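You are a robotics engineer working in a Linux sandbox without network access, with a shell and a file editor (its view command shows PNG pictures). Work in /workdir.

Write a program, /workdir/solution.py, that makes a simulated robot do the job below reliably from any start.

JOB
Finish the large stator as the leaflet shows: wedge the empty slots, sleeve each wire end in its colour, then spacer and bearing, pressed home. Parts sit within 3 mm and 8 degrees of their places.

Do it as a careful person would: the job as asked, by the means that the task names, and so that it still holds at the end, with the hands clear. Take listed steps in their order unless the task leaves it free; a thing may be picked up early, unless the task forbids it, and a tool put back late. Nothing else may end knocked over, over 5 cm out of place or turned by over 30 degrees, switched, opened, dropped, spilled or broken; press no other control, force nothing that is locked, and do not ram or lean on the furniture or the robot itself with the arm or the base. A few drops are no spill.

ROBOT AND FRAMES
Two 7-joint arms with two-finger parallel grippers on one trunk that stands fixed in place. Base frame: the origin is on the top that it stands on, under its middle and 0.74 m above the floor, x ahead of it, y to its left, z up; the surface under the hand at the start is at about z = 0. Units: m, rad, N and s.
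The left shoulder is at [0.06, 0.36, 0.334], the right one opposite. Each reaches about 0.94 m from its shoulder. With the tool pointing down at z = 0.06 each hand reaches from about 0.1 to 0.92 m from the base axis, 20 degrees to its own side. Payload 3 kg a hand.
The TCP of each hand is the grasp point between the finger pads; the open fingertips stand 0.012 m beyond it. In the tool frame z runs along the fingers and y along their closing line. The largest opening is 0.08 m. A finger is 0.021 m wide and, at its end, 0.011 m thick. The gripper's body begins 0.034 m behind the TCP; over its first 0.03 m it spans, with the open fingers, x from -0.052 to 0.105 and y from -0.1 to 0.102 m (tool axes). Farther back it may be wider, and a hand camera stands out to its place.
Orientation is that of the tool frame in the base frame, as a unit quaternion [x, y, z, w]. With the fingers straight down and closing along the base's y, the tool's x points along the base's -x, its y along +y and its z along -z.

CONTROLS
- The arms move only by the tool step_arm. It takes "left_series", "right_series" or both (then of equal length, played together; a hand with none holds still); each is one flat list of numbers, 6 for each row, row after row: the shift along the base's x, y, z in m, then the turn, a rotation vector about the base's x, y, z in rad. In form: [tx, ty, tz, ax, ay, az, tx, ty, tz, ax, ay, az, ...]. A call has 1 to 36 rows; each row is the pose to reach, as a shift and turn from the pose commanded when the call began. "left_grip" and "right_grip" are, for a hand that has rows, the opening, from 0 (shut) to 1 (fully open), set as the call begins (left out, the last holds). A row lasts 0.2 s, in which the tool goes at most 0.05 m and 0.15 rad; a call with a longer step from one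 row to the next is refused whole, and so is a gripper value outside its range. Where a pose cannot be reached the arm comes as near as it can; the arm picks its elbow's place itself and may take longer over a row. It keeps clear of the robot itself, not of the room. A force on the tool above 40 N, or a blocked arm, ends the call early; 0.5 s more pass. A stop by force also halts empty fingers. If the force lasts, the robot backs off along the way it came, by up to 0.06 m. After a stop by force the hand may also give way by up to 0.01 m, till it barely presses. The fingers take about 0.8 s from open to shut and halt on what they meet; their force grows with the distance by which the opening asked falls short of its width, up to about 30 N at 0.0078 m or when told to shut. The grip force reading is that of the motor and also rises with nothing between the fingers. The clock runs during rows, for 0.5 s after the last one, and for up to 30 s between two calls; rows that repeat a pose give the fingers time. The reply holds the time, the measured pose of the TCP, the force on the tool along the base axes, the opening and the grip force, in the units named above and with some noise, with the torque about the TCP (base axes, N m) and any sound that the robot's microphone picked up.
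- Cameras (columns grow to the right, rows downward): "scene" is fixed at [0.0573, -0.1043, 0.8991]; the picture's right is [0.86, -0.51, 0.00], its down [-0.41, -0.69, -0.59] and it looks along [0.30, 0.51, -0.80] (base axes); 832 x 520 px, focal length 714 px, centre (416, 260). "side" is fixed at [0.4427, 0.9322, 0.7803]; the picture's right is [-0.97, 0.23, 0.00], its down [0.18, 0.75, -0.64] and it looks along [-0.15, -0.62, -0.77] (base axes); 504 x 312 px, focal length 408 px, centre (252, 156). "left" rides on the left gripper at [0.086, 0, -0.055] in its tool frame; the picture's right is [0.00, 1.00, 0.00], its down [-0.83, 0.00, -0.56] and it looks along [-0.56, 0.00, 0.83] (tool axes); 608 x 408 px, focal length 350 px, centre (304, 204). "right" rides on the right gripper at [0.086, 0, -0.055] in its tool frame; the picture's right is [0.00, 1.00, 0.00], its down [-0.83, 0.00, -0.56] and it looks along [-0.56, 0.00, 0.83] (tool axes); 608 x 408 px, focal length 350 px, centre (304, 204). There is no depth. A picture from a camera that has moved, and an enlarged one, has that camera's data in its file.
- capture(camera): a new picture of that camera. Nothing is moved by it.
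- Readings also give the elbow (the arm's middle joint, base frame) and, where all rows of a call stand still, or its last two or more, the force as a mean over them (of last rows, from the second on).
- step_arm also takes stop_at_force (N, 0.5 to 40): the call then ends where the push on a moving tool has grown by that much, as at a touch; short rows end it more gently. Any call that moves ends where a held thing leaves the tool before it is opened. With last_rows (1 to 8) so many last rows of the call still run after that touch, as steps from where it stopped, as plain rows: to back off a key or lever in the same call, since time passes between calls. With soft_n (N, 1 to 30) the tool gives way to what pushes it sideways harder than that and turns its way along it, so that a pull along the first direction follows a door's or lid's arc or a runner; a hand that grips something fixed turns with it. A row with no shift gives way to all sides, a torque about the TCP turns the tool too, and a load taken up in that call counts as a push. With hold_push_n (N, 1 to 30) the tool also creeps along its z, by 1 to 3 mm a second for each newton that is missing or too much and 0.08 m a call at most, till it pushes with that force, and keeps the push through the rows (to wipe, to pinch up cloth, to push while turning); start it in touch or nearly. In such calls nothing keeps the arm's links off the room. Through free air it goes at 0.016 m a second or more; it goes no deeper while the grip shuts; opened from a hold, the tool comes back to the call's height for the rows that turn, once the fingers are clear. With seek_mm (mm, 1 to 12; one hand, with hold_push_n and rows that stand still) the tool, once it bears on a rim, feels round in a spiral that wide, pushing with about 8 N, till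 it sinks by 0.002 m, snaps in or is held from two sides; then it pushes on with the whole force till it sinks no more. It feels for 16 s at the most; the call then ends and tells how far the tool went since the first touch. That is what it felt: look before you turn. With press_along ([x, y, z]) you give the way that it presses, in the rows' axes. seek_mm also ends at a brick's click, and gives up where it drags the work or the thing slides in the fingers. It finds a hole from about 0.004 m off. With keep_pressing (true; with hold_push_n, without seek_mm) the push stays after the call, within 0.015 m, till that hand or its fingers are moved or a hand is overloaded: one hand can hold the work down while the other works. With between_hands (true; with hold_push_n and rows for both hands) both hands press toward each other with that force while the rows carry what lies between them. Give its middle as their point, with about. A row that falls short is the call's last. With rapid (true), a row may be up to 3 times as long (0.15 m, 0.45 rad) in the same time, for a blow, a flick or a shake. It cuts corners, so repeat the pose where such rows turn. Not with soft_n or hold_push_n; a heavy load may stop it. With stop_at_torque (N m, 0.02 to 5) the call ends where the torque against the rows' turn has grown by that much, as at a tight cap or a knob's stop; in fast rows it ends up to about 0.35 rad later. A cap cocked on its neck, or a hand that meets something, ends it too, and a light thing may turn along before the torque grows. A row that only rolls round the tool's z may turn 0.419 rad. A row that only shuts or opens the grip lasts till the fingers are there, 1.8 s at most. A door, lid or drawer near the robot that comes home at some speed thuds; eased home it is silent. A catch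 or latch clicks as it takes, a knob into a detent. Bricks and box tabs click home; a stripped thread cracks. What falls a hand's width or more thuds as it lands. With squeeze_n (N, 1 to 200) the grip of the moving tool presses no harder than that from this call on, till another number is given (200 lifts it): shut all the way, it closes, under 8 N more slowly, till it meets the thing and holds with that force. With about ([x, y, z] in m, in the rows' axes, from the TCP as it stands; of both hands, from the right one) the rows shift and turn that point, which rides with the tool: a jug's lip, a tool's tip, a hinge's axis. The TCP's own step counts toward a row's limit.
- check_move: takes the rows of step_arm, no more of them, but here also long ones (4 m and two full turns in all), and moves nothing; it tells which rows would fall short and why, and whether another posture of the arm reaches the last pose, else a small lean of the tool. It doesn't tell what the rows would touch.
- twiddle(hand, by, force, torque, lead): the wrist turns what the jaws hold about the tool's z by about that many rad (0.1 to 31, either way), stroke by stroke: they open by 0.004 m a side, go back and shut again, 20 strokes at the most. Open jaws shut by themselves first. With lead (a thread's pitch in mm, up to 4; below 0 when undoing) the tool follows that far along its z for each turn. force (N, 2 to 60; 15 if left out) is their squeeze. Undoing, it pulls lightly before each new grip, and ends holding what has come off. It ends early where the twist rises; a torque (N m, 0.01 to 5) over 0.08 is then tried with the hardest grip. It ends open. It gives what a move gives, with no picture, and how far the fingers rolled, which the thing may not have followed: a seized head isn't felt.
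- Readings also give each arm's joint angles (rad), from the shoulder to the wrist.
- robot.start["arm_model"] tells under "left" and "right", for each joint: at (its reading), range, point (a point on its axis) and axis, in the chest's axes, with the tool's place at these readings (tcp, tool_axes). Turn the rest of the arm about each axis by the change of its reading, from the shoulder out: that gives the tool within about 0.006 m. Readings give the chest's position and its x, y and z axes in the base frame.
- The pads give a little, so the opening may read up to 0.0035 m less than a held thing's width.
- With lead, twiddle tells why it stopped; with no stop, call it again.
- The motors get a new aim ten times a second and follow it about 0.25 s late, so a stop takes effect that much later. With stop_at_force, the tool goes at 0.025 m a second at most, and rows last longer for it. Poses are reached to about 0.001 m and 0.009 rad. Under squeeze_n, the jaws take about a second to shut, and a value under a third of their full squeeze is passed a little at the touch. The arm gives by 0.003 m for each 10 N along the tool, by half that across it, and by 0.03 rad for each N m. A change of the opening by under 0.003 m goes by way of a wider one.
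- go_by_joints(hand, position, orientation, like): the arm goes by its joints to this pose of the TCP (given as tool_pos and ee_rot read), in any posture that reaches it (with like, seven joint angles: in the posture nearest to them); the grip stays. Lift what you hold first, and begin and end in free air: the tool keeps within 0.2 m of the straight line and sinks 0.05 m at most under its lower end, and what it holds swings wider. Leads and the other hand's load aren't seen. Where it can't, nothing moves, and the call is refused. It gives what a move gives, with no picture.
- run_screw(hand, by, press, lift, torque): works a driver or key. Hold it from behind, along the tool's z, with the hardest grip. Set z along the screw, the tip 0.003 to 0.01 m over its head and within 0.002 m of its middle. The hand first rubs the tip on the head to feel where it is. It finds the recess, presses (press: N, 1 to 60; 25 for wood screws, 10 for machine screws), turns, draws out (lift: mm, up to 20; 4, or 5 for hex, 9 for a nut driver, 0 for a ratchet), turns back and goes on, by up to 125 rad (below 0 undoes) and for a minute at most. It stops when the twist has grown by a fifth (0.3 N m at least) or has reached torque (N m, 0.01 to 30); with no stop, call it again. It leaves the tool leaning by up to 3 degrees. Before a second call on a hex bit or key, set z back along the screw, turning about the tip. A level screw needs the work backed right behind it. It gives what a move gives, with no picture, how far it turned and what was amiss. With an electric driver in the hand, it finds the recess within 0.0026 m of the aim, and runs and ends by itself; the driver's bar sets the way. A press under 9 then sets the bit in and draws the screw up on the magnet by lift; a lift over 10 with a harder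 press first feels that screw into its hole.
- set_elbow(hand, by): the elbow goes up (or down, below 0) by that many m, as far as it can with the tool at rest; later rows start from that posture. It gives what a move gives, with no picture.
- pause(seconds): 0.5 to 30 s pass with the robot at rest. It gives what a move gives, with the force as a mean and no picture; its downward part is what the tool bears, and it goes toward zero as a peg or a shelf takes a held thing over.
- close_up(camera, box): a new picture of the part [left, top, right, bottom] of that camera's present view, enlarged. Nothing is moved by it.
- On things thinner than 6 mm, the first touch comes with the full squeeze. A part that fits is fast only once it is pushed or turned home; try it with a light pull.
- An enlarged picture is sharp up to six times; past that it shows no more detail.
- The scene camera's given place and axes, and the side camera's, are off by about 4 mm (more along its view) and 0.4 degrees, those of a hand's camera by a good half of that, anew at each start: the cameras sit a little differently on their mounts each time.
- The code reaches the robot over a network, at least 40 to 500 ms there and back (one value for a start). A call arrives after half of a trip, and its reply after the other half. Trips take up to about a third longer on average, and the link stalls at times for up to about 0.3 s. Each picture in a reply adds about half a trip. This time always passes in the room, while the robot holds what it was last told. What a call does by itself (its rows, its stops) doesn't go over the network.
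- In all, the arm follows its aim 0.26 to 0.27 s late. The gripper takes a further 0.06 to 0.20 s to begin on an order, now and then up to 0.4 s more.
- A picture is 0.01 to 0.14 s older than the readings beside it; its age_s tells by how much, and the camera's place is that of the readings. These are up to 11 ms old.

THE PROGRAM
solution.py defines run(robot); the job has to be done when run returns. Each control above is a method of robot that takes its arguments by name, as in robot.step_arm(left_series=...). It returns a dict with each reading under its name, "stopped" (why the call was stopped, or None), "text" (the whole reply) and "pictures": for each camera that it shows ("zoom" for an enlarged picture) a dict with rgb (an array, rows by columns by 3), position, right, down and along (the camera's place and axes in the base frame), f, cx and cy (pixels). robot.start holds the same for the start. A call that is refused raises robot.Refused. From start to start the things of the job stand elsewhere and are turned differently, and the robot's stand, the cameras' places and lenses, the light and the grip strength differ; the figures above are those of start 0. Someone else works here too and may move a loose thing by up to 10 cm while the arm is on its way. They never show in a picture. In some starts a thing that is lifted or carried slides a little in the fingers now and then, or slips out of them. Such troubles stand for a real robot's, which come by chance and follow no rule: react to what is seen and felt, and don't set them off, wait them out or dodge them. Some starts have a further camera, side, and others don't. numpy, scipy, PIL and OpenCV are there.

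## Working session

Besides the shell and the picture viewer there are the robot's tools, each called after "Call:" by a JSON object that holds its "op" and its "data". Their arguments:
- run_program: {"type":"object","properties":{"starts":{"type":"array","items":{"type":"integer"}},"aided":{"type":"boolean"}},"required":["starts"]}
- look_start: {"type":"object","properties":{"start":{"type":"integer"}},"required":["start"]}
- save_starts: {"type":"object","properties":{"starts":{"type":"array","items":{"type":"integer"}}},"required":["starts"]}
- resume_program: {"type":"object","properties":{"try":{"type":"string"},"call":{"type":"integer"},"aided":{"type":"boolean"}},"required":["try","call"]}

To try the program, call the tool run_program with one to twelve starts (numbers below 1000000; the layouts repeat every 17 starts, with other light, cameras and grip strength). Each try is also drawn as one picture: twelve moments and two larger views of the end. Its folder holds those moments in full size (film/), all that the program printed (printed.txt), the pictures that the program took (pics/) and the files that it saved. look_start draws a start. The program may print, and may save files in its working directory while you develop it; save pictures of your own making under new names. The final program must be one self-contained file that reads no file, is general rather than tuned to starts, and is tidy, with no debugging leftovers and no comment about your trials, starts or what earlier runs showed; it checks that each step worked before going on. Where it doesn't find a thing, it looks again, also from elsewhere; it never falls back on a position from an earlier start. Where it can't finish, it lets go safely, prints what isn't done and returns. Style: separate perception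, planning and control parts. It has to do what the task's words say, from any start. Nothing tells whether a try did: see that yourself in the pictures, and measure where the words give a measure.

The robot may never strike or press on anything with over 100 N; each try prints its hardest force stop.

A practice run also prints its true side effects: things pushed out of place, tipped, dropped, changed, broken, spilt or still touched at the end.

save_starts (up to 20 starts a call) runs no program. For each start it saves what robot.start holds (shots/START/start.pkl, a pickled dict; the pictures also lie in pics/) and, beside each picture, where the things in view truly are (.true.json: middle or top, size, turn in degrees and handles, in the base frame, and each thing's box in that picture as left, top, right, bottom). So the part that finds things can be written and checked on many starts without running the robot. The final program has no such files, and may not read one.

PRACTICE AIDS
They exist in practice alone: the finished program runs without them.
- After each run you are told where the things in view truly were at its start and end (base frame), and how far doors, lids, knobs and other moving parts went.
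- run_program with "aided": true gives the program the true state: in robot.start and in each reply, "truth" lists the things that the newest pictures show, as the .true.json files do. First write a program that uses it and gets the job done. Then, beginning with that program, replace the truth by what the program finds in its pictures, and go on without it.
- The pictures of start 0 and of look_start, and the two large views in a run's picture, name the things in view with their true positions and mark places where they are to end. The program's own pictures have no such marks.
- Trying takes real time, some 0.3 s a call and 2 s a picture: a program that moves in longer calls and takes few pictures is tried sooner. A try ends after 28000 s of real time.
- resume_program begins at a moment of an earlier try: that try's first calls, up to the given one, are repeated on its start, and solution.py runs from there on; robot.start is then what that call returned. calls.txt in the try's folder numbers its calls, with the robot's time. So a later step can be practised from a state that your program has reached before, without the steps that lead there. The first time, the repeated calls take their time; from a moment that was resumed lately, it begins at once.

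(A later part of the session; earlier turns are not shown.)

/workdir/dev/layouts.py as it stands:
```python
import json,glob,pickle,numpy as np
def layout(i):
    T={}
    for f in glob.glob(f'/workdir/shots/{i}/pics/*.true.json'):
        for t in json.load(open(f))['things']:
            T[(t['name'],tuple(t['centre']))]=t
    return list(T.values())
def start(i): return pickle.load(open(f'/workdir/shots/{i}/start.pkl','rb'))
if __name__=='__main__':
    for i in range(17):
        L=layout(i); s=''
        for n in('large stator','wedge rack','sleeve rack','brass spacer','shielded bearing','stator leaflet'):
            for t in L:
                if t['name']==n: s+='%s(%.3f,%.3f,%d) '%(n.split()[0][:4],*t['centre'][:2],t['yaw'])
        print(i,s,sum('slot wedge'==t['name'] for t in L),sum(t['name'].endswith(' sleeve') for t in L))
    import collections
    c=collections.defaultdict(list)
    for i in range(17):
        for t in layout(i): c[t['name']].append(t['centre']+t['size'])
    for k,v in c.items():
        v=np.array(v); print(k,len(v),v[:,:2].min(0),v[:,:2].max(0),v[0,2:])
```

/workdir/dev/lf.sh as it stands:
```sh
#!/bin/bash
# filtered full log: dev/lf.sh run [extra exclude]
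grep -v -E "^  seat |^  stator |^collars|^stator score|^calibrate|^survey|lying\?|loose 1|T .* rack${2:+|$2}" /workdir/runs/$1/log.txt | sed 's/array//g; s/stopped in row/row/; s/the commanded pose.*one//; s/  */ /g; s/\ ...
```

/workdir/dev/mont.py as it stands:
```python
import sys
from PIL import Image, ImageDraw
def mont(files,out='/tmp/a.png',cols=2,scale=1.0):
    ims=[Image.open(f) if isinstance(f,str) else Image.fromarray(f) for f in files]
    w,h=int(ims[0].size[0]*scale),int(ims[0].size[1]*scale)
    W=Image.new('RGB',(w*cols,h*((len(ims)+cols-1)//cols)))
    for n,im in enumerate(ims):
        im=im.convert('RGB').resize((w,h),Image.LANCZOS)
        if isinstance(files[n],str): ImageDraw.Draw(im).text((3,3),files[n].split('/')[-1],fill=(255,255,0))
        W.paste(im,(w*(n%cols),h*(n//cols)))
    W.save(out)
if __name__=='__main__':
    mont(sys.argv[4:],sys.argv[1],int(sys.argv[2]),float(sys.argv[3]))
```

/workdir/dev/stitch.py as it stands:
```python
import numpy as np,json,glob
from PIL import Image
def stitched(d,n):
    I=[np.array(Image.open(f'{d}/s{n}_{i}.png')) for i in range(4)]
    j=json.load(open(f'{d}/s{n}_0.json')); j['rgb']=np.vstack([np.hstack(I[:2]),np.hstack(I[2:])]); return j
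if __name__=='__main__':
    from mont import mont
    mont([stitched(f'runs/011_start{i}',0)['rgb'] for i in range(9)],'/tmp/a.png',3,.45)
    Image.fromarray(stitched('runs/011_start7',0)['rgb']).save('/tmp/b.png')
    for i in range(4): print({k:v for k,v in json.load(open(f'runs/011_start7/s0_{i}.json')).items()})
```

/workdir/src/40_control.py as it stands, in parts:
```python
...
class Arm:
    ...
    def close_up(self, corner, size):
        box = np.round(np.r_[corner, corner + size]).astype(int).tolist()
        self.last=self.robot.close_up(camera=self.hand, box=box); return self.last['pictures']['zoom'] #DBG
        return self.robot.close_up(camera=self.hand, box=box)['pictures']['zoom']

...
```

```bash
cd /workdir; cat src/20_find.py src/25_measure.py
```

```text
# ==========================================================================
# Perception: the things of the job
# ==========================================================================

FIXED = 1e-6           # the prior of a number that is not to be fitted
GOOD_STATOR = 0.35     # the least edge score of the stator
WORK_RADIUS = 0.45     # the parts are sought this far round the stator


def ring_distance(u, v, inner, outer):
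    return np.abs(np.hypot(u, v) - (inner + outer) / 2) - (outer - inner) / 2


def match_shape(picture, colour, heights, distance, size, step, yaws=(0.0,), count=4, scene=None):
    """The best places (score, pose) where a colour fills a level shape at these heights, and not its surroundings.

    distance(u, v) is the signed distance from the shape's outline; size bounds the shape.
    With a scene, the heights are those over its ground, and only the green table round the stator counts.
    """
    xs = np.arange(0.0, 0.75, step)
    ys = np.arange(-0.45, 0.90, step) if scene is None else scene.stator[1, 3] + span(WORK_RADIUS, step)
    points = grid(xs, ys, [0.0]).reshape(len(xs), len(ys), 3)
    if scene is not None:
        points[..., 2] = scene.ground(points)
    seen = np.min([picture.is_colour(colour, points + [0, 0, height]) for height in heights], 0)
    x, y = np.meshgrid(span(size + 8 * step, step), span(size + 8 * step, step), indexing='ij')
    scores, best_yaw = np.full(seen.shape, -np.inf), np.zeros(seen.shape)
    for yaw in yaws:
        away = distance(x * np.cos(yaw) + y * np.sin(yaw), y * np.cos(yaw) - x * np.sin(yaw)) / step
        inside, around = away < 0, (away > 1.5) & (away < 7)
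        score = cv2.filter2D(seen, -1, inside / inside.sum() - around / around.sum(), borderType=cv2.BORDER_CONSTANT)
        best_yaw[score > scores] = yaw
        scores = np.maximum(scores, score)
    if scene is not None:
        away = np.linalg.norm(points[..., :2] - scene.stator[:2, 3], axis=-1)
        table = np.maximum(picture.is_colour('table', points), points[..., 2] > 0)
        scores -= 0.5 * away
        scores[(away > WORK_RADIUS) | (cv2.blur(table, x.shape) < 0.25)] = -np.inf
        if scene.leaflet is not None:
            u, v, _ = np.moveaxis(carried(np.linalg.inv(scene.leaflet), points), -1, 0)
            scores[(u > 0) & (np.abs(v) < LEAFLET_WIDTH / 2)] = -np.inf
    matches = []
    for _ in range(count):
        i, j = np.unravel_index(scores.argmax(), scores.shape)
        matches.append((scores[i, j], pose(points[i, j]) @ turn(z=best_yaw[i, j])))
        scores[np.hypot(*np.meshgrid(xs - xs[i], ys - ys[j], indexing='ij')) < size] = -np.inf
    return matches


def find_stator(picture):
    """The large stator: a copper ring whose rim, wedges and collars lie as in the model."""
    matches = match_shape(picture, 'copper', [WINDING_TOP], lambda u, v: ring_distance(u, v, 24 * MM, 49 * MM),
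                          50 * MM, 2 * MM)
    views = {picture: stator_edges()[::2]}
    score, frame = best(search_level(views, frame, 6 * MM, MM, span(45 * DEG, 3 * DEG)) for _, frame in matches)
    log('stator score',round(score,2)) #DBG
    return frame if score > GOOD_STATOR else None


def find_leaflet(picture, stator):
    """The middle of the foot of the leaflet behind the stator, with x pointing into it."""
    def table_round_foot(u, v):
        inward = np.minimum(u, LEAFLET_WIDTH / 2 - np.abs(v))
        return np.where((u > 16 * MM) | (inward < -16 * MM), np.nan, inward)

    matches = match_shape(picture, 'table', [0.0], table_round_foot, LEAFLET_WIDTH / 2 + 20 * MM, 3 * MM,
                          span(40 * DEG, 1.5 * DEG), 3)
    0 and log('leaflet',[(round(s,2),f[:2,3].round(3)) for s,f in matches]) #DBG
    matches = [frame for score, frame in matches
               if score > 0.6 and carried(np.linalg.inv(frame), stator[:3, 3])[0] < -STATOR_RADIUS]
    return min(matches, key=lambda frame: gap(frame, stator), default=None)


def colour_share(picture, part):
    """The share of the part's body, or of its top if it is a ring or a standing wedge, that shows its colour."""
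    shape = part.shape
    if shape in RINGS:
        points = arc((0, 0, 0), (shape.width + shape.bore) / 4)[:, :3]
    else:
        depths = np.linspace(0, 2, 3) * MM if shape is WEDGE and part.upright else np.linspace(6, 24, 7) * MM
        points = grid([0.0], span(0.15 * shape.width, 0.15 * shape.width), -depths)
    return picture.is_colour(part.colour, carried(part.pose, points)).mean()


def find_racks(picture, stator):
    """The wooden racks round the stator, and the wedges and sleeves that stand in them."""
    matches = match_shape(picture, 'wood', [RACK_TOP - MM],
                          lambda u, v: box_distance(u, v, RACK_LENGTH / 2, RACK_WIDTH / 2),
                          RACK_LENGTH / 2 + 4 * MM, 2 * MM, np.arange(0, 180, 3) * DEG)
    0 and log('racks',[(round(s,2),f[:2,3].round(3)) for s,f in matches]) #DBG
    outline = np.vstack([line((-RACK_LENGTH / 2, s * RACK_WIDTH / 2, 0), (RACK_LENGTH / 2, s * RACK_WIDTH / 2, 0), 30)
                         for s in (-1, 1)]
                        + [line((s * RACK_LENGTH / 2, -RACK_WIDTH / 2, 0), (s * RACK_LENGTH / 2, RACK_WIDTH / 2, 0), 12)
                           for s in (-1, 1)]) + [0, 0, RACK_TOP - MM, 0, 0, 0]
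    racks, parts = [], []
    for score, rack in matches:
        if score < 0.55 or not 0.09 < gap(rack, stator) < WORK_RADIUS:
            continue
        _, rack = refine({picture: outline}, rack, [3 * MM, 3 * MM, FIXED, FIXED, FIXED, 3 * DEG],
                         (4 * MM, 3 * MM, 2 * MM))
        racks.append(rack)
        for station in RACK_STATIONS:
            guesses = [Part(shape, colour, rack @ shift(station + dx, dy, shape.stored))
                       for shape, colour in [(WEDGE, 'white')] + [(SLEEVE, colour) for colour in SLEEVE_COLOURS]
                       for dx, dy in grid(span(2 * MM, MM), span(2 * MM, 2 * MM))]
            shares = [colour_share(picture, guess) - 10 * gap(guess.pose, rack @ shift(station)) for guess in guesses]
            0 and log('  station',{c:round(max(s for s,g in zip(shares,guesses) if g.colour==c),2) for c in ('white',)+SLEEVE_COLOURS}) #DBG
            part = guesses[np.argmax(shares)]
            views = views_of([picture], part.shape, part.pose, part.plain)
            if max(shares) > 0.6 and search_level(views, part.pose, 2 * MM, 0.5 * MM)[0] > 0.42:
                parts.append(part)
    return racks, parts


def guess_upright(picture, scene, shape, colour):
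    """Guesses at where a part stands on end."""
    def outline(u, v):
        if shape in RINGS:
            return ring_distance(u, v, shape.bore / 2 + 0.5 * MM, shape.width / 2 - 0.5 * MM)
        return box_distance(u, v, shape.thickness / 2, shape.width / 2)

    heights = shape.length * np.array([1.0] if shape in RINGS else [0.15, 0.85])
    yaws = np.arange(0, 180, 30) * DEG if shape is WEDGE else (0.0,)
    matches = match_shape(picture, colour, heights, outline, max(shape.width / 2, 10 * MM), MM, yaws, 16, scene)
    return [Part(shape, colour, frame @ shift(z=shape.length)) for score, frame in matches
            if score > 0.2 and gap(frame, scene.stator) > (STATOR_RADIUS if shape is WEDGE else 12 * MM)]


def guess_lying(picture, scene, shape, colour):
    """Guesses at where a part lies on its side, or a wedge on its edge."""
    guesses = []
    for roll, height, width in sides_of(shape):
        matches = match_shape(picture, colour, [height if shape is WEDGE else height / 2],
                              lambda u, v: box_distance(u, v, shape.length / 2, width / 2),
                              max(shape.length, width) / 2 + 2 * MM, MM, np.arange(0, 180, 10) * DEG, 12, scene)
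        lying = shift(shape.length / 2, 0, height / 2) @ turn(y=np.pi / 2) @ roll
        guesses += [Part(shape, colour, frame @ lying) for score, frame in matches
                    if score > 0.2 and gap(frame, scene.stator) > 8 * MM]
    return guesses


def find_ring(picture, scene, shape, colour):
    """The spacer or the bearing, if it lies flat on the bare table."""
    views = {picture: np.vstack([arc((0, 0, 0), shape.width / 2, 36), arc((0, 0, 0), shape.bore / 2, 24)])}
    candidates = [(0.62, None)]
    for part in guess_upright(picture, scene, shape, colour):
        score, part.pose = search_level(views, part.pose, 4 * MM, 0.5 * MM)
        if not scene.ground(carried(part.pose, views[picture][:, :3])).any():
            candidates.append((score * colour_share(picture, part), part))
    return best(candidates)[1]


def find_bare_spots(picture, stator):
    """Places near the stator where a hand's breadth of the table is bare."""
    spots = grid(span(0.25, 0.05), span(0.25, 0.05), [0.0]) + stator[:3, 3] * [1, 1, 0]
    patch = grid(span(40 * MM, 4 * MM), span(40 * MM, 4 * MM), [0.0])
    return [pose(spot) for spot in spots[picture.is_colour('table', spots[:, None] + patch).mean(1) > 0.97]]


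def read_overview(picture, scene):
    """Put the leaflet, racks, waiting parts and bare spots that a picture from above shows into the scene."""
    leaflet = find_leaflet(picture, scene.stator)
    scene.leaflet = scene.leaflet if leaflet is None else leaflet
    scene.racks, scene.parts = find_racks(picture, scene.stator)
    rings = [find_ring(picture, scene, SPACER, 'brass'), find_ring(picture, scene, BEARING, 'steel')]
    scene.parts += [ring for ring in rings if ring]
    scene.spots = find_bare_spots(picture, scene.stator)


def calibrate(pictures, stator):
    """The stator's pose and the camera's mount, from pictures of the stator from several sides."""
    edges = stator_edges()
    stator = shift(z=-stator[2, 3]) @ stator
    sigma = np.array([10 * MM, 10 * MM, FIXED, FIXED, FIXED, 5 * DEG] + [3 * MM] * 3 + [0.3 * DEG] * 3)

    def model(numbers, picture):
        picture.camera = picture.given @ nudge(numbers[6:])
        return placed(stator @ nudge(numbers), edges)

    rough = [search_level({picture: edges[::2]}, stator, 9 * MM, 0.75 * MM, span(3 * DEG, 1.5 * DEG))[1]
             for picture in pictures]
    seen = [picture.project(carried(frame, edges[::10, :3])) for picture, frame in zip(pictures, rough)]

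    def gaps(numbers):
        points = [model(numbers, picture)[::10, :3] for picture in pictures]
        return np.concatenate([(picture.project(at) - pixels).ravel() / picture.scale(at).mean() / (3 * MM)
                               for picture, at, pixels in zip(pictures, points, seen)] + [numbers / sigma])

    numbers = least_squares(gaps, np.zeros(12), x_scale=sigma, loss='soft_l1').x
    numbers = fit_edges(pictures, model, sigma, np.array([2, 1.5, 1, 0.7, 0.5, 0.4]) * MM, numbers)
    score = min(edge_score(picture, model(numbers, picture)) for picture in pictures)
    log('calibrate',(numbers*1e3).round(2),[round(float(edge_score(p, model(numbers, p))),2) for p in pictures]) #DBG
    if score < GOOD_STATOR:
        raise Setback('the stator is not where it was seen')
    return stator @ nudge(numbers), nudge(numbers[6:])


def measure_stator(picture, stator):
    """The stator's pose from close by."""
    edges = stator_edges()
    edges = edges[picture.shows(placed(stator, edges)[:, :3], 8)]
    if len(edges) < 40:
        raise Setback('the stator is out of view')
    _, frame = search_level({picture: edges[::2]}, stator, 6 * MM, 0.75 * MM, span(4 * DEG, 2 * DEG))
    score, frame = refine({picture: edges}, frame, [MM, MM, 0.5 * MM, FIXED, FIXED, DEG])
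    log('  stator',round(score,2),((frame-stator)[:3,3]*1e3).round(2),round(frame[2,3]*1e3,2),(rotation_between(stator,frame)/DEG).round(2)[2]) #DBG
    show('stator',picture,placed(frame,edges)) #DBG
    if score < GOOD_STATOR:
        raise Setback('the stator is not where it was seen')
    return frame


def along_sight(picture, point, aside, reach, step):
    """Shifts of a point: level ones, and up and down the picture's line of sight."""
    sight = point - picture.camera[:3, 3]
    offsets = grid(span(aside, step), span(aside, step), span(reach, step))
    return offsets + offsets[:, 2:] * [sight[0] / sight[2], sight[1] / sight[2], 0]


def measure_part(pictures, part):
    """The pose of a part that is about to be gripped.  With a second picture its height is measured too."""
    shape, frame, depth, first = part.shape, part.pose, part.plain, len(pictures) == 1
    views = views_of(pictures, shape, frame, depth)
    if first:
        _, frame = search_level(views, frame, 7 * MM, 0.35 * MM, span(6 * DEG, 3 * DEG) if shape is WEDGE or not part.upright else (0.0,))
    else:
        _, frame = search_shifts(views, frame, along_sight(pictures[0], frame[:3, 3], 0.5 * MM, 4 * MM, 0.5 * MM), 0.3 * MM)
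    if part.upright:
        turns = [FIXED] * 3 if shape in RINGS else [DEG, DEG, 2 * DEG if shape is WEDGE else FIXED]
    else:
        turns = np.where(np.abs(frame[2, :3]) > 0.7, 2 * DEG, FIXED)
    score, frame = refine(views_of(pictures, shape, frame, depth), frame, [MM, MM, 0.05 * MM if first else MM, *turns])
    share = colour_share(pictures[0], Part(shape, part.colour, frame))
    log('  part',part.colour,round(score,2),round(share,2),((frame-part.pose)[:3,3]*1e3).round(2),(rotation_between(part.pose,frame)/DEG).round(2)) #DBG
    show('part',pictures[-1],placed(frame,views_of(pictures,shape,frame,depth)[pictures[-1]])) #DBG
    if score * (1 + share) / 2 < 0.35:
        raise Setback('the part is not where it was seen')
    return frame


def measure_loose(pictures, guess):
    """The (score, part) that fits best near a guess, which rests on the ground.

    It may be turned, or lie end for end.  With several pictures, it may also lean, or lie nearer or
    farther along the first picture's line of sight.
    """
    shape, deep = guess.shape, len(pictures) > 1
    steps = np.array([30 if guess.upright and shape is not WEDGE else 5, 12 * deep]) * DEG      # of yaw and lean

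    def searched(frame, aside, rise, size):
        """The best pose within three steps of yaw and lean, all steps being of this size."""
        middle = frame @ shift(z=-shape.length / 2)
        offsets = along_sight(pictures[0], middle[:3, 3], aside, rise, size * MM)
        trials = [yawed(middle, yaw) @ turn(y=lean) @ shift(z=shape.length / 2)
                  for yaw, lean in np.unique(grid(span(3, 1), span(3, 1)) * size * steps, axis=0)]
        return best(search_shifts(views_of(pictures, shape, trial, guess.plain), trial, offsets, size * 0.6 * MM)
                    for trial in trials)[1]

    def fitted(flip):
        frame, give = guess.middle @ turn(y=flip) @ shift(z=shape.length / 2), 1 if deep else FIXED
        frame = searched(searched(frame, 3 * MM, 18 * MM, 1), MM, 3 * MM, 0.5) if deep else searched(frame, 7 * MM, 0, 1)
        turns = np.where(np.abs(frame[2, :3]) > 0.7, 4 * DEG, 6 * DEG * give) * [1, 1, 1 if shape is WEDGE else FIXED]
        return refine(views_of(pictures, shape, frame, guess.plain), frame, [2 * MM, 2 * MM, 2 * MM * give, *turns],
                      np.array([1.5, 1.2, 0.8, 0.6, 0.4]) * MM)

    fits = [fitted(flip) for flip in (0, np.pi)[:1 + (shape is WEDGE and not guess.upright)]]
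    score, frame = best(fits)
    part = Part(shape, guess.colour, frame)
    share = np.mean([colour_share(picture, part) for picture in pictures])
    aloft = not part.upright and part.middle[2, 3] > guess.middle[2, 3] + 2.5 * MM
    part.leaning = aloft or frame[:3, 2] @ part.levelled[:3, 2] < np.cos(8 * DEG)
    if deep: log('  loose',len(pictures),guess.colour,[round(s,2) for s,_ in fits],round(share,2),part.middle[:3,3].round(4),'axis',part.pose[:3,2].round(2),'y',part.pose[:3,1].round(2),part.leaning) #DBG
    if deep: [show('loose',p,placed(part.pose,e)) for p,e in list(views_of(pictures,shape,part.pose).items())[1:]] #DBG
    return score * share, part if part.leaning else replace(part, pose=part.levelled)


def measure_held(picture, tool, shape, held, opening, touched):
    """How a part that sat like this in the tool sits there now.

    Between the fingers it can slide along its length and, at a touch, swing about the line between the pads.
    """
    pivot = shift(*carried(held, np.array([0, 0, -min(5 * MM, shape.length / 2)])))

    def moved(slide, swing, aside=0.0, lean=0.0):
        return pivot @ shift(y=aside) @ turn(lean, swing) @ np.linalg.inv(pivot) @ held @ shift(z=slide)

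    def edges_at(trial):
        edges = views_of([picture], shape, tool @ trial)[picture]
        _, y, z = carried(trial, edges[:, :3]).T
        return edges[(z > 18 * MM) | (np.abs(y) < opening / 2 - 0.4 * MM)]      # the pads hide the rest

    def fitted(slide, swing):
        edges = edges_at(moved(slide, swing))
        step = fit_edges([picture], lambda numbers, _: placed(tool @ moved(*numbers + [slide, swing, 0, 0]), edges),
                         [0.3 * MM, 2 * DEG, 0.4 * MM, 0.5 * DEG], np.array([1.0, 0.8, 0.6, 0.4]) * MM)
        found = moved(*step + [slide, swing, 0, 0])
        return edge_score(picture, placed(tool @ found, edges)), found

    slides, trials = np.arange(-6, 1, 0.4) * MM, []
    for swing in span((30 if touched else 2) * DEG, DEG):
        frame = tool @ moved(0, swing)
        scores = picture.edge_scores(placed(frame, edges_at(moved(0, swing))), slides[:, None] * frame[:3, 2], 0.2 * MM)
        trials.append((scores.max(), (slides[scores.argmax()], swing)))
    unchanged, changed = fitted(0.0, 0.0), fitted(*best(trials)[1])
    score, found = best([unchanged, (min(changed[0] - 0.12, changed[0] / 1.3), changed[1])])
    log('  held',shape.name,touched,*[(round(s,2),((f-held)[:3,3]*1e3).round(2),(rotation_between(held,f)/DEG).round(1)) for s,f in(unchanged,changed)]) #DBG
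    show('held',picture,placed(tool@found,edges_at(found))) #DBG
    if score < 0.2:
        raise Setback('the part is not seen in the fingers')
    return found


def find_seats(pictures, stator):
    """The seats in the order of the job, with each wire's colour read from its collar."""
    def share(colour, angle):
        points = carried(stator @ turn(z=angle), arc((SLEEVE.radius, 0, COLLAR_TOP), 4 * MM)[:, :3])
        return sum(picture.is_colour(colour, points).mean() for picture in pictures)

    shares = {colour: [share(colour, angle) for angle in WIRE_ANGLES] for colour in SLEEVE_COLOURS}
    log('collars',{c:np.round(s,1).tolist() for c,s in shares.items()}) #DBG
    colours = max(permutations(SLEEVE_COLOURS), key=lambda order: sum(shares[c][k] for k, c in enumerate(order)))
    return ([Seat(WEDGE, 'white', angle) for angle in SLOT_ANGLES[::3]]
            + [Seat(SLEEVE, colour, angle) for colour, angle in zip(colours, WIRE_ANGLES)]
            + [Seat(SPACER, 'brass', 0.0), Seat(BEARING, 'steel', 0.0)])


def seat_state(pictures, stator, seat):
    """What the pictures show of a seat.  Whether a ring is home cannot be seen."""
    shape, candidates = seat.shape, []
    play = grid(span(0.6 * MM, 0.3 * MM), span(0.6 * MM, 0.3 * MM), [0.0])
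    for top in np.arange(shape.home, shape.entry + shape.length - MM, 0.5 * MM):
        frame = seat.pose(stator, top)
        views = views_of(pictures, shape, frame, min(top - shape.entry, WEDGE.length))
        share = np.mean([colour_share(picture, Part(shape, seat.colour, frame)) for picture in pictures])
        score = share * search_shifts(views, frame, play, 0.15 * MM)[0]
        candidates.append((score, 'home' if top < shape.home + 1.2 * MM else 'on'))
    score, state = best((score * (1 if state == 'home' else 0.8), state) for score, state in candidates)
    log('  seat',seat,round(score,2),state) #DBG
    if score < (0.45 if shape is WEDGE else 0.2):
        return 'empty'
    return 'on' if shape in RINGS else state
```

```bash
cd /workdir; sed -n 238,275p src/30_plan.py
```

```text
        links = np.concatenate([upper[:, -2:], lower], 1)
        obstacles = np.vstack([obstacles[::5, :4], self.feet, self.idle_arm[hand] + [0, 0, 0, 25 * MM]])
        distance = (cdist(links[..., :3].reshape(-1, 3), obstacles[:, :3]) - obstacles[:, 3]).min(1)
        distance = np.minimum(distance.reshape(links.shape[:2]), self.headroom(links)) - links[..., 3]
        shoulder, wrist = upper[:, :7, None], lower[:, None, 4:] + [0, 0, 0, 15 * MM]
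        own = np.linalg.norm(shoulder[..., :3] - wrist[..., :3], axis=-1) - shoulder[..., 3] - wrist[..., 3]
        arms = np.concatenate([upper, np.tile(self.idle_arm[hand] + [0, 0, 0, 15 * MM], (len(upper), 1, 1))], 1)
        arms = np.concatenate([arms, np.full(arms.shape[:2] + (1,), margin)], 2)
        return np.minimum(np.minimum(distance.min(1), own.min((1, 2))) / margin,
                          room_round_boxes(chain.forward(postures)[0], HAND_BODY, arms))

    def strokes(self, hand, lows, opening, aim=None, shortest=SHORT_STROKE):
        """The best stroke down to each of these poses that has one, the best of all first."""
        chain, obstacles, lows = self.chains[hand], obstacles_of(self.scene, aim), np.array(lows)
        room = self.hand_room(lows, hand_boxes(opening), obstacles) if len(lows) else np.zeros(0)
        clear = np.flatnonzero(room > LEAST_ROOM)
        if not len(clear):
            return []
        seeds = chain.seeds(lows[clear])
        postures, index = seeds.reshape(-1, 7), np.repeat(clear, seeds.shape[1])
        room, slack, found = room[index], np.full(len(index), np.inf), {}
        for rise, onward in ((0.0, 0.0), (0.5, 0.0), (1.0, 0.0), (1.0, 0.5), (1.0, 1.0)):
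            goals = lows[index]
            goals[:, 2, 3] += rise * shortest
            goals[:, 2, 3] += onward * np.maximum(TRAVEL_HEIGHT - goals[:, 2, 3], 0)
            before = postures
            postures, there = chain.inverse(goals, postures, 12 if rise else 40)
            there &= (np.abs(postures - before).max(1) < 0.7) | (rise == 0)
            if there.any():
                room[there] = np.minimum(room[there], self.arm_room(hand, postures[there], obstacles))
            stretch = np.linalg.norm(chain.forward(postures)[1][:, 5] - chain.points[1], axis=1)
            slack = np.min([slack, chain.slack(postures).min(1), 8 * (0.72 - stretch)], 0)
            keep = there & (room > LEAST_ROOM)
            if not keep.any():
                break
            postures, goals, index, room, slack = (array[keep] for array in (postures, goals, index, room, slack))
            if rise == 1:
                costs = (4 * (1 - room) + 2 * np.clip(1 - slack / 0.25, 0, 1) ** 2 + 1.5 * (1 - onward)
```

```bash
cd /workdir; for s in 28 29 30 31 32 33 35 37 41 44; do echo "== $s"; grep -E "^press|STOP|SETBACK|END" runs/035_start$s/log.txt | sed 's/array//g; s/the commanded pose.*one//' | grep -v "wedge at.* True False" | cut -c1-200; done
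```

```text
== 28
  STOP stopped (right hand): the held thing left the tool;  [0.314 0.136 0.174] [0.31  0.065 0.18 ]
SETBACK wedge at 270 degrees the part slipped out of the fingers t 276.1 tcp [0.314 0.136 0.174] w 0.0001
press brass spacer 0.29 True False tilt 0
  STOP stopped in row 9 (left hand): the force on the tool passed its limit at 40 N (the readings are from after the stop);  [0.31  0.12  0.111] [0.31  0.12  0.102]
press steel bearing 0.36 True True tilt 0
END [] t 814.4
== 29
press brass spacer 0.3 True False tilt 0
SETBACK steel bearing there is no clear way for the arm t 549.3 tcp [0.223 0.456 0.067] w 0.0306
  STOP out of reach [0.222 0.456 0.131] [0.223 0.456 0.18 ]
press steel bearing 0.33 True True tilt 0
END [] t 715.8
== 30
press brass spacer 0.12 True False tilt 0
press steel bearing 0.64 True True tilt 0
END [] t 597.1
== 31
press brass spacer -0.13 True False tilt 18
press steel bearing 0.18 True True tilt 18
END [] t 585.6
== 32
SETBACK brass spacer the fingers met something t 520.0 tcp [0.384 0.299 0.025] w 0.0314
press brass spacer 0.01 True False tilt 0
press steel bearing 0.28 True True tilt 0
END [] t 851.4
== 33
press brass spacer -0.01 True False tilt 0
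press steel bearing 0.17 True True tilt 0
END [] t 627.4
== 35
SETBACK brass spacer the part is not where it was seen t 424.6 tcp [0.417 0.58  0.067] w 0.0319
press brass spacer 0.16 True False tilt 0
press steel bearing 0.16 True True tilt 12
END [] t 622.1
== 37
press brass spacer 0.02 True False tilt 0
SETBACK steel bearing the part is not where it was seen t 520.3 tcp [ 0.344 -0.069  0.065] w 0.0424
  STOP stopped in row 10 (left hand): the force on the tool passed its limit at 40 N (the readings are from after the stop);  [0.31  0.12  0.111] [0.31  0.12  0.102]
press steel bearing 0.46 True True tilt 0
END [] t 668.9
== 41
SETBACK brass spacer the place is out of reach t 497.0 tcp [0.126 0.253 0.18 ] w 0.0318
press brass spacer -0.14 True False tilt -18
press steel bearing 0.1 True True tilt 12
END [] t 829.8
== 44
  STOP stopped (right hand): the held thing left the tool;  [0.191 0.263 0.18 ] [0.36 0.17 0.18]
SETBACK brass spacer the part slipped out of the fingers t 539.4 tcp [0.191 0.263 0.18 ] w 0.0001
press brass spacer 0.26 True False tilt 0
press steel bearing 0.62 True True tilt 0
END [] t 795.8
```

```bash
cd /workdir; ls runs/035_start28 | grep -v -E "^d[0-9]|^r[0-9]"; tail -22 runs/035_start28/calls.txt | cut -c1-260; grep -B12 -A3 "40 N" runs/035_start28/log.txt | cut -c1-200; grep -rn "hardest" runs/035_start28/*.txt runs/035_start37/*.txt | head
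```

```text
calls.txt
film
film.png
log.txt
pics
printed.txt
solution.py
369 765.2 s step_arm
370 765.4 s close_up
371 766.9 s step_arm
372 771.7 s step_arm
373 774.1 s step_arm
374 776.0 s step_arm
375 777.3 s step_arm
376 780.3 s go_by_joints
377 782.0 s step_arm
378 782.2 s close_up
379 785.7 s go_by_joints
380 786.8 s step_arm
381 787.0 s close_up
382 794.3 s go_by_joints
383 795.4 s step_arm
384 795.6 s close_up
385 798.7 s go_by_joints
386 799.8 s step_arm
387 800.0 s close_up
388 809.1 s go_by_joints
389 812.2 s go_by_joints
390 814.4 s go_by_joints
 steel bearing left 0.46 tilt 0 0 w 32  t 721.0
  part steel 0.66 1.0 [-0.15 -0.68 -0.  ] [ 0. -0.  0.]
  pick err [ 0.25 -0.46  0.4 ] False [-0.3  0.2 -0.5]
  part steel 0.65 1.0 [0.1  0.17 0.34] [ 0. -0.  0.]
  width 0.0307 [ 0.9 -0.2 -1.1]
  held0 [ 0.32 -0.   -0.14] [-0.   0.1 -0. ]
  stator 0.55 [-0.11  0.27 -0.12] -0.12 -0.01
  held bearing False (0.6, array([-0.03, -0.03,  0.09]), array([-0.1,  0.4, -0. ])) (0.6, array([-0.03, -0.03,  0.11]), array([-0.1,  0.4, -0. ]))
    pose-aim [-0.12  0.47 -0.77] stator [309.9 119.8  -0.1]
    TRUE-est [ 0.1  0.  -0.4] tilt 0 est tilt 0.3
  entry [0. 0.] [ 0.26 -0.19 -1.44] True [ 0.2 -0.3  0.2]
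  stator 0.56 [ 0.14 -0.04  0.05] -0.06 0.02
  HEARD heard: snap stops so far: 1, the hardest at 40 N stopped in  t 774.1
  STOP stopped in row 9 (left hand): the force on the tool passed its limit at 40 N (the readings are from after the stop); the commanded pose is now the measured one [0.31  0.12  0.111] [0.31  0.12  
press steel bearing 0.36 True True tilt 0
calibrate [ 0.06 -0.11 -0.   -0.   -0.   -1.29  0.23 -1.06 -1.63  0.72  4.05 -1.71] [0.58, 0.62, 0.61, 0.55]
  seat wedge at 0 degrees 0.76 home
runs/035_start28/log.txt:212:  HEARD heard: snap stops so far: 1, the hardest at 40 N stopped in  t 774.1
runs/035_start37/log.txt:188:  HEARD heard: snap stops so far: 1, the hardest at 40 N stopped in  t 624.3
```

```bash
cd /workdir; W=200 dev/lf.sh 035_start29 "pose-aim|held0|HEARD" | tail -42; echo; W=200 dev/lf.sh 035_start32 "pose-aim|held0|HEARD" | grep -n -A22 -B3 "RELOCATE" | head -60
```

```text
 TRUE-est [-0.1 0.1 0.6] tilt 1 est tilt 0.4
 entry [0. 0.] [0.23 0.64 -3.77] False [0. 0.4 -0.6]
 held sleeve True (0.49, ([0., -0.02, 0.01]), ([-0., -0.1, -0.])) (0.49, ([0., -0.02, 0.01]), ([-0.1, -0.1, -0.]))
 TRUE-est [0.3 -0. -0.] tilt 1 est tilt 0.2
 aside [-0.25 0.45 -10.08]
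 down [-0.52 0.44 -36.58] False [-0.8 -0.2 -0.3]
RELOCATE brass spacer left 3.62 tilt 11 11 w 22 t 410.6
 part brass 0.83 0.79 [0.02 -1.48 0.] [0. 0. -0.]
 pick err [0.12 0.07 -0.03] False [0.2 0.7 0.2]
 part brass 0.64 0.79 [-0.14 0.01 0.27] [-0. -0. 0.]
 width 0.0206 [0. -0.6 1.]
 put err [-0.53 -0.31 -1.23]
 brass spacer left 0.94 tilt 6 6 w 22 t 465.0
 part brass 0.84 0.08 [0.28 -0.02 -0.] [-0. 0. 0.]
 pick err [1.06 0.05 -0.03] False [-0.3 -0.5 -0.1]
 part brass 0.78 0.08 [-0.04 0.02 0.05] [-0. -0. 0.]
 width 0.0207 [-0.7 -0.4 -0.1]
 held spacer False (0.65, ([-0.03, -0.08, 0.04]), ([0., 0.3, 0.])) (0.65, ([-0.03, -0.08, 0.04]), ([0., 0.3, 0.]))
 TRUE-est [0.3 0.2 0.4] tilt 0 est tilt 0.2
 entry [0. 0.] [0.23 0.28 -2.13] True [0.3 -0.2 -0.4]
press brass spacer 0.3 True False tilt 0
 steel bearing left 5.61 tilt 12 12 w 32 t 521.0
 part steel 0.84 1.0 [0.11 -0.8 -0.] [0. -0. 0.]
 pick err [-0.01 -0.06 1.28] False [0.7 0. -0.4]
 part steel 0.76 1.0 [-0.21 0.14 0.59] [0. 0. -0.]
 width 0.0306 [0.1 -0.5 -0.2]
 no route left [0.639, 0.524, -1.239, 2.806, -2.279, -0.463, 1.541] [-0.309, -0.318, -0.018, 2.823, -0.097, 0.838, -0.251]
SETBACK steel bearing there is no clear way for the arm t 549.3 tcp [0.223 0.456 0.067] w 0.0306
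 STOP out of reach [0.222 0.456 0.131] [0.223 0.456 0.18]
 refused [0.447 -0.099 -1.159 2.763 -2.182 -0.545 2.046] [0.454 -0.2 -0.133 2.73 0.262 0.704 0.989]
 refused [0.447 -0.099 -1.159 2.763 -2.182 -0.545 2.046] [0.45 -0.149 -0.646 2.746 -0.96 0.08 1.518]
 put err [-0.24 0.04 -0.12]
 steel bearing left 1.28 tilt 0 0 w 32 t 621.5
 part steel 0.77 1.0 [-0.05 -0.7 -0.] [-0. 0. -0.]
 pick err [0.35 -0.3 -0.1] False [1.1 -0.4 0.]
 part steel 0.75 1.0 [-0. -0.18 0.34] [-0. 0. 0.]
 width 0.0303 [1.2 -0.2 0.5]
 held bearing False (0.6, ([-0.03, 0.02, 0.03]), ([0., 0.3, 0.])) (0.6, ([-0.03, 0.02, 0.03]), ([0., 0.3, 0.]))
 TRUE-est [0.7 0.2 -0.] tilt 0 est tilt 0.4
 entry [0. 0.] [0.16 0.15 -2.66] True [0.2 0.5 -0.1]
press steel bearing 0.33 True True tilt 0
END [] t 715.8

82- TRUE-est [-0.4 -0.3 0.5] tilt 2 est tilt 0.3
83- aside [0.17 -0.21 -9.43]
84- down [0.03 -0.2 -36.73] True [-1. 0.2 -0.3]
85:RELOCATE brass spacer right 2.32 tilt 11 11 w 22 t 482.7
86- part brass 0.88 1.0 [-0.37 0.17 0.] [-0. 0. -0.]
87- pick err [0.68 1.3 6.6] True [-0.5 2. 0.2]
88-SETBACK brass spacer the fingers met something t 520.0 tcp [0.384 0.299 0.025] w 0.0314
89:RELOCATE brass spacer left 3.27 tilt 14 14 w 22 t 571.8
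90- part brass 0.88 0.54 [0.37 -0.59 0.] [-0. -0. -0.]
91- pick err [-0.11 -0.56 -0.34] False [-0.1 0.7 -0.2]
92- part brass 0.84 0.54 [-0.08 -0.11 0.25] [-0. -0. 0.]
93- width 0.0211 [0.1 -0.1 2.4]
94- other posture [0.967 0.007 0.171 2.623 -0.194 0.229 -3.341] [1.257 0.007 -0.119 2.626 -0.195 0.223 -3.345]
95- put err [-0.19 0.02 -1.14]
96- guesses [(0.85, 'U', ([0.259, -0.08])), (0.85, 'U', ([0.259, -0.08])), (0.46, 'L', ([0.258, -0.084])), (0.44, 'U', ([0.315, 0.234]))]
97- loose 3 brass [0.82] 1.0 [0.259 -0.081 0.006] axis [-0. 0. 1.] y [-0.55 0.83 -0.] False
98- brass spacer left 0.34 tilt 0 0 w 22 t 672.8
99- other posture [0.963 0.054 0.183 2.447 -0.014 0.642 -2.098] [1.147 0.053 -0. 2.447 0. 0.642 -2.11]
100- part brass 0.83 1.0 [-0.08 0.53 0.] [-0. 0. 0.]
101- pick err [-0.48 0.96 0.62] False [0.5 0. 0.4]
102- part brass 0.79 1.0 [0.6 0.09 0.85] [-0. -0. 0.]
103- width 0.0204 [0.2 -0.6 -0.2]
104- held spacer False (0.67, ([-0.04, -0.33, 0.06]), ([-0.1, 0.5, -0.])) (0.67, ([-0.04, -0.33, 0.06]), ([-0.1, 0.5, -0.]))
105- TRUE-est [-0.6 -0.3 -0.9] tilt 0 est tilt 0.7
106- entry [0. 0.] [0.29 -0.23 -4.1] False [0.8 0.6 0.2]
107- down [0.39 -0.33 -30.3] False [-0.2 0.5 -0.4]
108-press brass spacer 0.01 True False tilt 0
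109- steel bearing left 0.44 tilt 0 0 w 32 t 748.2
110- part steel 0.74 1.0 [-0.95 -0.22 0.] [-0. -0. -0.]
111- pick err [-0.15 -0.39 0.2] False [-0.1 -0.2 -0.1]
```

```bash
cd /workdir; grep -h -o "hardest at [0-9]* N" runs/0[23]*/log.txt | sort | uniq -c; grep -l "limit at" runs/0[23]*/log.txt; grep -h "limit at" runs/0[23]*/log.txt | cut -c1-220; grep -h "HEARD" runs/035*/log.txt | cut -c1-120
```

```text
      2 hardest at 40 N
runs/028_start3/log.txt
runs/035_start28/log.txt
runs/035_start37/log.txt
  STOP stopped in row 26 (left hand): the force on the tool passed its limit at 40 N (the readings are from after the stop); the commanded pose is now the measured one [0.309 0.119 0.111] [0.31  0.119 0.102]
  STOP stopped in row 9 (left hand): the force on the tool passed its limit at 40 N (the readings are from after the stop); the commanded pose is now the measured one [0.31  0.12  0.111] [0.31  0.12  0.102]
  STOP stopped in row 10 (left hand): the force on the tool passed its limit at 40 N (the readings are from after the stop); the commanded pose is now the measured one [0.31  0.12  0.111] [0.31  0.12  0.102]
  HEARD heard: thud stopped (right hand): the held thing left the to t 276.1
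  HEARD heard: snap stops so far: 1, the hardest at 40 N stopped in  t 774.1
  HEARD heard: snap stopped in row 14 (left hand): the force on the  t 681.8
  HEARD heard: snap stopped in row 16 (right hand): the force on the t 567.5
  HEARD heard: snap stopped in row 16 (left hand): the force on the  t 548.7
  HEARD heard: snap stopped in row 15 (left hand): the force on the  t 807.5
  HEARD heard: snap stopped in row 17 (right hand): the force on the t 592.7
  HEARD heard: snap stopped in row 16 (left hand): the force on the  t 586.7
  HEARD heard: snap stops so far: 1, the hardest at 40 N stopped in  t 624.3
  HEARD heard: snap stopped in row 16 (left hand): the force on the  t 787.2
  HEARD heard: thud t 538.1
  HEARD heard: snap stopped in row 19 (right hand): the force on the t 754.2
```

```bash
cd /workdir; W=200 dev/lf.sh 035_start41 "pose-aim|held0|HEARD" | grep -A26 -B1 -m1 "RELOCATE" | head -60; cat dev/t_plan.py | head -50; cat dev/lib.py | head -60
```

```text
 down [-0.27 0.07 -36.78] False [-1.1 0.5 -0.7]
RELOCATE brass spacer right 7.72 tilt -31 -31 w 22 t 477.0
 short [0.126 0.253 0.18] [0.126 0.252 0.02] [1.082 0.333 0.4 2.197 0.792 0.291 -1.428] right hand would fall short: row 6 (row 6: the arm would meet the robot's body; short by 0.012 m and 0.0 rad; an
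SETBACK brass spacer the place is out of reach t 497.0 tcp [0.126 0.253 0.18] w 0.0318
RELOCATE brass spacer right 10.07 tilt -30 -30 w 22 t 540.8
 part brass 0.76 1.0 [-0.51 -0.47 0.01] [0. 0. 0.]
 pick err [-0.42 -0.03 -0.45] False [-0.1 -0.6 -0.1]
 part brass 0.72 1.0 [-0.03 -0.08 0.] [0. -0. -0.]
 width 0.0204 [-0.1 -0.9 0.]
 other posture [0.623 0.056 0.253 2.391 -0.113 1.218 -3.25] [0.849 0.055 0.029 2.392 -0.106 1.217 -3.257]
 put err [0.13 0.49 -2.44]
 guesses [(0.88, 'U', ([0.314, -0.08])), (0.88, 'U', ([0.314, -0.08])), (0.5, 'L', ([0.313, -0.083])), (0.38, 'U', ([0.353, 0.344]))]
 other posture [0.775 0.012 0.304 2.501 -0.005 0.628 0.386] [1.078 0.013 -0. 2.5 0. 0.629 0.38]
 loose 3 brass [0.8] 0.67 [0.315 -0.081 0.006] axis [-0.05 0.04 1.] y [1. 0. 0.05] False
 brass spacer left 1.22 tilt -6 -6 w 22 t 651.5
 part brass 0.84 1.0 [-0.55 -0.7 0.] [0. 0. -0.]
 pick err [0.42 0.15 0.76] False [0.6 0.5 -0.7]
 part brass 0.82 1.0 [0.37 0.04 0.43] [0. -0. 0.]
 width 0.0202 [-0.2 0. -1.4]
 held spacer False (0.74, ([-0.02, 0.05, -0.26]), ([0.1, -0.1, 0.])) (0.74, ([-0.02, 0.06, -0.27]), ([0.1, -0.1, 0.]))
 TRUE-est [-0.5 -0.1 -0.5] tilt 0 est tilt 0.3
 entry [0. 0.] [-0.18 -0.04 -3.76] False [-0.2 -0.7 -0.3]
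 down [0.22 -0.04 -30.16] False [-0.1 0.1 -0.8]
press brass spacer -0.14 True False tilt -18
 steel bearing left 1.54 tilt 18 18 w 32 t 722.5
 part steel 0.87 1.0 [-0.47 -0.62 -0.] [0. -0. 0.]
 pick err [-0.43 -0.08 -0.45] False [-0.2 0.5 -0.2]
 part steel 0.83 1.0 [0.21 -0.08 -0.83] [-0. -0. -0.]
exec(open('/workdir/dev/lib.py').read())
EXTRA={1:dict(st=(.36,.47),lf=(.598,.408,-88)),12:dict(st=(.36,.47),lf=(.5975,.49,-90))}
def scene_of(i):
    T=layout(i); sc=Scene()
    for t in T:
        c=t['centre']; n=t['name']; f=shift(c[0],c[1])
        if n=='large stator': sc.stator=f
        if n=='stator leaflet': sc.leaflet=f@turn(z=(t['yaw']+90)*DEG)@shift(-.0965)
        if n=='slot wedge': sc.parts.append(Part(WEDGE,'white',f@turn(z=t['yaw']*DEG)@shift(z=.034)))
        if n.endswith(' sleeve'): sc.parts.append(Part(SLEEVE,n.split()[0],f@turn(z=t['yaw']*DEG)@shift(z=.046)))
        if n=='brass spacer': sc.parts.append(Part(SPACER,'brass',f@shift(z=.012)))
        if n=='shielded bearing': sc.parts.append(Part(BEARING,'steel',f@shift(z=.010)))
    for sh in(WEDGE,SLEEVE):
        P=[p for p in sc.parts if p.shape is sh]; m=np.mean([p.pose[:3,3] for p in P],0); sc.racks.append(pose([m[0],m[1],0],P[0].pose[:3,:3]))
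    if i in EXTRA:
        sc.stator=shift(*EXTRA[i]['st']); l=EXTRA[i]['lf']; sc.leaflet=shift(*l[:2])@turn(z=(l[2]+90)*DEG)@shift(-.0965)
    sc.seats=[Seat(WEDGE,'white',a*DEG) for a in(180,0,90,270)]+[Seat(SLEEVE,c,a) for c,a in zip(SLEEVE_COLOURS,WIRE_ANGLES)]+[Seat(SPACER,'brass',0),Seat(BEARING,'steel',0)]
    P=grid(span(.25,.05),span(.25,.05),[0.])+sc.stator[:3,3]; ob=obstacles_of(sc)
    sc.spots=[pose(p) for p in P[(cdist(P[:,:2],ob[:,:2])-ob[:,3]).min(1)>.05] if p[0]>.18 and p[0]<.52]
    return sc
def desc(s):
    R=s.low[:3,:3]; return '%4.0f/%3.0f'%(np.arctan2(-R[0,1],R[1,1])/DEG,np.arcsin(R[2,0])/DEG)
if __name__=='__main__':
  for i in map(int,sys.argv[1:]):
    sc=scene_of(i); st=start(i); pl=Planner(st,sc); t=time.time()
    q=pl.postures; q.update(left=np.array([0,-.7,0,2.5,0,1.2,0]),right=PARKED['right']); act='left'; sc.seats.insert(2,sc.seats.pop(0)); sc.seats=order_seats(pl,sc.seats); s=str([round(x.angle/DEG) for x in sc.seats[:4]])
    class R: start=st
    cam=Arm(R,'left',pl).camera; s+=' S'+''.join(str(len(pl.strokes('left',[pose(p,[[0,1,0],[1,0,0],[0,0,-1]])@np.linalg.inv(cam)],.08,shortest=0))) for p in SURVEY_PLACES)
    for seat in sc.seats:
      for again in range(2):
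        P=[p for p in sc.parts if p.colour==seat.colour]
        if not P: break
        b=plan_transfer(pl,P,seat,act); rel=b is None
        if rel: b=plan_relocation(pl,P[0],seat,act)
        if not b: s+=' %s:NONE'%seat.colour; sc.parts.remove(P[0]); break
        if b.pick.hand!=act: s+=' park%d'%len(pl.route(act,q[act],PARKED[act],hand_boxes(.02)) or []); q[act]=PARKED[act]
        act=b.pick.hand; w=b.grip.width; r1=pl.route(act,q[act],b.pick.posture,hand_boxes(w+.01)); sc.parts.remove(b.part); r2=pl.route(act,b.pick.posture,b.place.posture,hand_boxes(w,box_round(b.grip.held,seat.shape,.004))); q[act]=b.place.posture
        s+=' %s%s:%s%s%s %.1f %s%s%s'%('REL'*rel,seat.colour[:3],act[0].upper(),desc(b.pick).split('/')[1].strip(),'t' if w<.004 else '',b.cost,len(r1 or []),len(r2 or []),'s'*int(b.pick.high[2,3]<.17)+'S'*int(b.place.high[2,3]<.17))
        if not rel: break
        sc.parts.append(Part(seat.shape,seat.colour,shift(z=-HOVER)@b.place.low@b.grip.held))
      seat.state='home'
      if seat.shape in RINGS:
        p=plan_press(pl,seat,act); s+=' p%s'%('NONE' if p is None else p.hand[0]+desc(p).split('/')[1].strip()+' %.1f'%p.cost)
    print(i,s,'%.0fs'%(time.time()-t),flush=True)
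import sys,glob,json,time,pickle; sys.path.insert(0,'/workdir/dev')
for _f in sorted(glob.glob('/workdir/src/[0-8]*.py')): exec(compile(open(_f).read(),_f,'exec'))
from PIL import Image
from layouts import layout,start
from stitch import stitched
from mont import mont
np.set_printoptions(suppress=True,precision=3,linewidth=200,legacy='1.25')
def raw(f):
    d=json.load(open(f+'.json')); d['rgb']=np.array(Image.open(f+'.png').convert('RGB')); return d
def draw(pic,X,im=None,col=(0,255,0),r=1):
    if im is None: im=np.clip(pic.rgb,0,255).astype(np.uint8)
    for u in pic.project(X[:,:3]): cv2.circle(im,tuple(int(v) for v in np.round(np.clip(u,-1e4,1e4)*8)),int(8*r),col,-1,cv2.LINE_AA,3)
    return im
def zooms(run): return sorted(f[:-4] for f in glob.glob(f'/workdir/runs/{run}/pics/*_zoom.png'))
def over(run,k=0):
    Z=[raw(f) for f in zooms(run)[k:k+4]]; p=Picture(dict(Z[0],rgb=np.vstack([np.hstack([z['rgb'] for z in Z[:2]]),np.hstack([z['rgb'] for z in Z[2:]])]))); p.balance(); return p

log=print
def show(*a): pass
def record(*a,**k): pass
def _unplain(o):
    if isinstance(o,list): return [_unplain(v) for v in o]
    if isinstance(o,dict) and '_kind' in o:
        k=o['_kind']
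        if k=='Shape': return globals()[o['name'].upper()]
        r=object.__new__(globals()[k]); r.__dict__.update({a:_unplain(b) for a,b in o.items() if a!='_kind'})
        if k=='Picture': r.rgb=r.rgb.astype(np.float32)
        return r
    return o
def recs(pattern):
    for f in sorted(glob.glob('/workdir/runs/'+pattern+'.pkl')):
        yield f[14:-4],{k:_unplain(v) for k,v in pickle.load(open(f,'rb')).items()}
```

```bash
cd /workdir; grep -h -o -r "hardest at [0-9]* N\|limit at [0-9]* N" runs/*/printed.txt runs/*/log.txt 2>/dev/null | sort | uniq -c; grep -h -r -o "stopped in row[^;]*;" runs/*/printed.txt | sed 's/row [0-9]*//' | sort | uniq -c | sort -rn | head; grep -h "^press steel" runs/0[23]*/log.txt | wc -l; for f in runs/0[23]*/log.txt; do if grep -q "press steel" $f; then echo $f $(grep -h "HEARD.*snap" $f | cut -c1-70) $(grep "^press steel" $f); fi; done
```

```text
     12 hardest at 40 N
      5 limit at 40 N
      1 limit at 41 N
      1 limit at 46 N
      1 limit at 52 N
      2 limit at 53 N
      2 limit at 56 N
      2 limit at 59 N
      9 stopped in  (left hand): the force on the tool changed by as much as was asked;
      2 stopped in  (left hand): the force on the tool passed its limit at 59 N (the readings are from after the stop);
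      2 stopped in  (left hand): the force on the tool passed its limit at 56 N (the readings are from after the stop);
      2 stopped in  (left hand): the force on the tool passed its limit at 53 N (the readings are from after the stop);
      2 stopped in  (left hand): the force on the tool passed its limit at 40 N (the readings are from after the stop);
      1 stopped in  (left hand): the held thing left the tool;
      1 stopped in  (left hand): the force on the tool passed its limit at 52 N (the readings are from after the stop);
      1 stopped in  (left hand): the force on the tool passed its limit at 46 N (the readings are from after the stop);
      1 stopped in  (left hand): the force on the tool passed its limit at 41 N (the readings are from after the stop);
13
runs/027_start23/log.txt press steel bearing -0.04 True True tilt 0
runs/028_start3/log.txt press steel bearing -0.01 True True tilt 0
runs/033_start1/log.txt press steel bearing 0.33 True False tilt 12
runs/035_start28/log.txt HEARD heard: snap stops so far: 1, the hardest at 40 N stopped in t press steel bearing 0.36 True True tilt 0
runs/035_start29/log.txt HEARD heard: snap stopped in row 14 (left hand): the force on the t press steel bearing 0.33 True True tilt 0
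runs/035_start30/log.txt HEARD heard: snap stopped in row 16 (right hand): the force on the t press steel bearing 0.64 True True tilt 0
runs/035_start31/log.txt HEARD heard: snap stopped in row 16 (left hand): the force on the t press steel bearing 0.18 True True tilt 18
runs/035_start32/log.txt HEARD heard: snap stopped in row 15 (left hand): the force on the t press steel bearing 0.28 True True tilt 0
runs/035_start33/log.txt HEARD heard: snap stopped in row 17 (right hand): the force on the t press steel bearing 0.17 True True tilt 0
runs/035_start35/log.txt HEARD heard: snap stopped in row 16 (left hand): the force on the t press steel bearing 0.16 True True tilt 12
runs/035_start37/log.txt HEARD heard: snap stops so far: 1, the hardest at 40 N stopped in t press steel bearing 0.46 True True tilt 0
runs/035_start41/log.txt HEARD heard: snap stopped in row 16 (left hand): the force on the t press steel bearing 0.1 True True tilt 12
runs/035_start44/log.txt HEARD heard: snap stopped in row 19 (right hand): the force on the t press steel bearing 0.62 True True tilt 0
```

```bash
cd /workdir; grep -n -B8 -A8 "^press steel" runs/033_start1/log.txt | cut -c1-200; grep -n "snap" runs/033_start1/log.txt | cut -c1-200
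cat > solution.py <<'E'
import numpy as np
def run(robot):
    r=robot.start
    print(r['text'][:900])
    for k in range(40):
        r=robot.step_arm(left_series=[0,0,-0.0003,0,0,0]*3)
        t=r['text']
        print(k,np.round(np.array(r['left_tool_pos'])*1e3,1),r['left_contact_force'],r['left_torque'],r['left_width'],r['stopped'],t[t.index('heard'):][:60].replace('\n',' ') if 'heard' in t else '')
        if r['stopped'] or abs(r['left_contact_force'][2])>20: break
    robot.close_up(camera='left',box=[200,100,400,300])
    robot.step_arm(left_series=[0,0,0.01,0,0,0,0,0,0.03,0,0,0])
E
```

```text
152-  held0 [-0.57  0.    0.47] [0.  0.2 0. ]
153-  stator 0.46 [ 0.05 -0.05 -0.09] -0.09 -0.01
154-  held bearing False (0.59, array([-0.  ,  0.09, -0.06]), array([0. , 0.5, 0. ])) (0.72, array([-3.8 ,  0.21,  4.62]), array([0. , 1.9, 0. ]))
155-    pose-aim [-1.01  0.58  1.03] stator [360.  470.1  -0.1]
156-    TRUE-est [-0.9  0.2  1.6] tilt 180 est tilt 0.6
157-  entry [0. 0.] [-0.13 -0.16 -3.43] False [-0.7 -0.7  0.1]
158-  down [  0.02   0.14 -20.13] False [-0.5 -0.1  0.3]
159-  stator 0.55 [-0.2  -0.14 -0.16] -0.25 0.02
160:press steel bearing 0.33 True False tilt 12
161-calibrate [ 0.16  0.17 -0.    0.    0.   -2.39 -0.74 -1.05  0.98 -3.55  3.03  3.18] [0.76, 0.7, 0.75, 0.73]
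162-  seat wedge at 270 degrees 0.7 home
163-  seat yellow sleeve 0.53 home
164-END [] t 748.2
```

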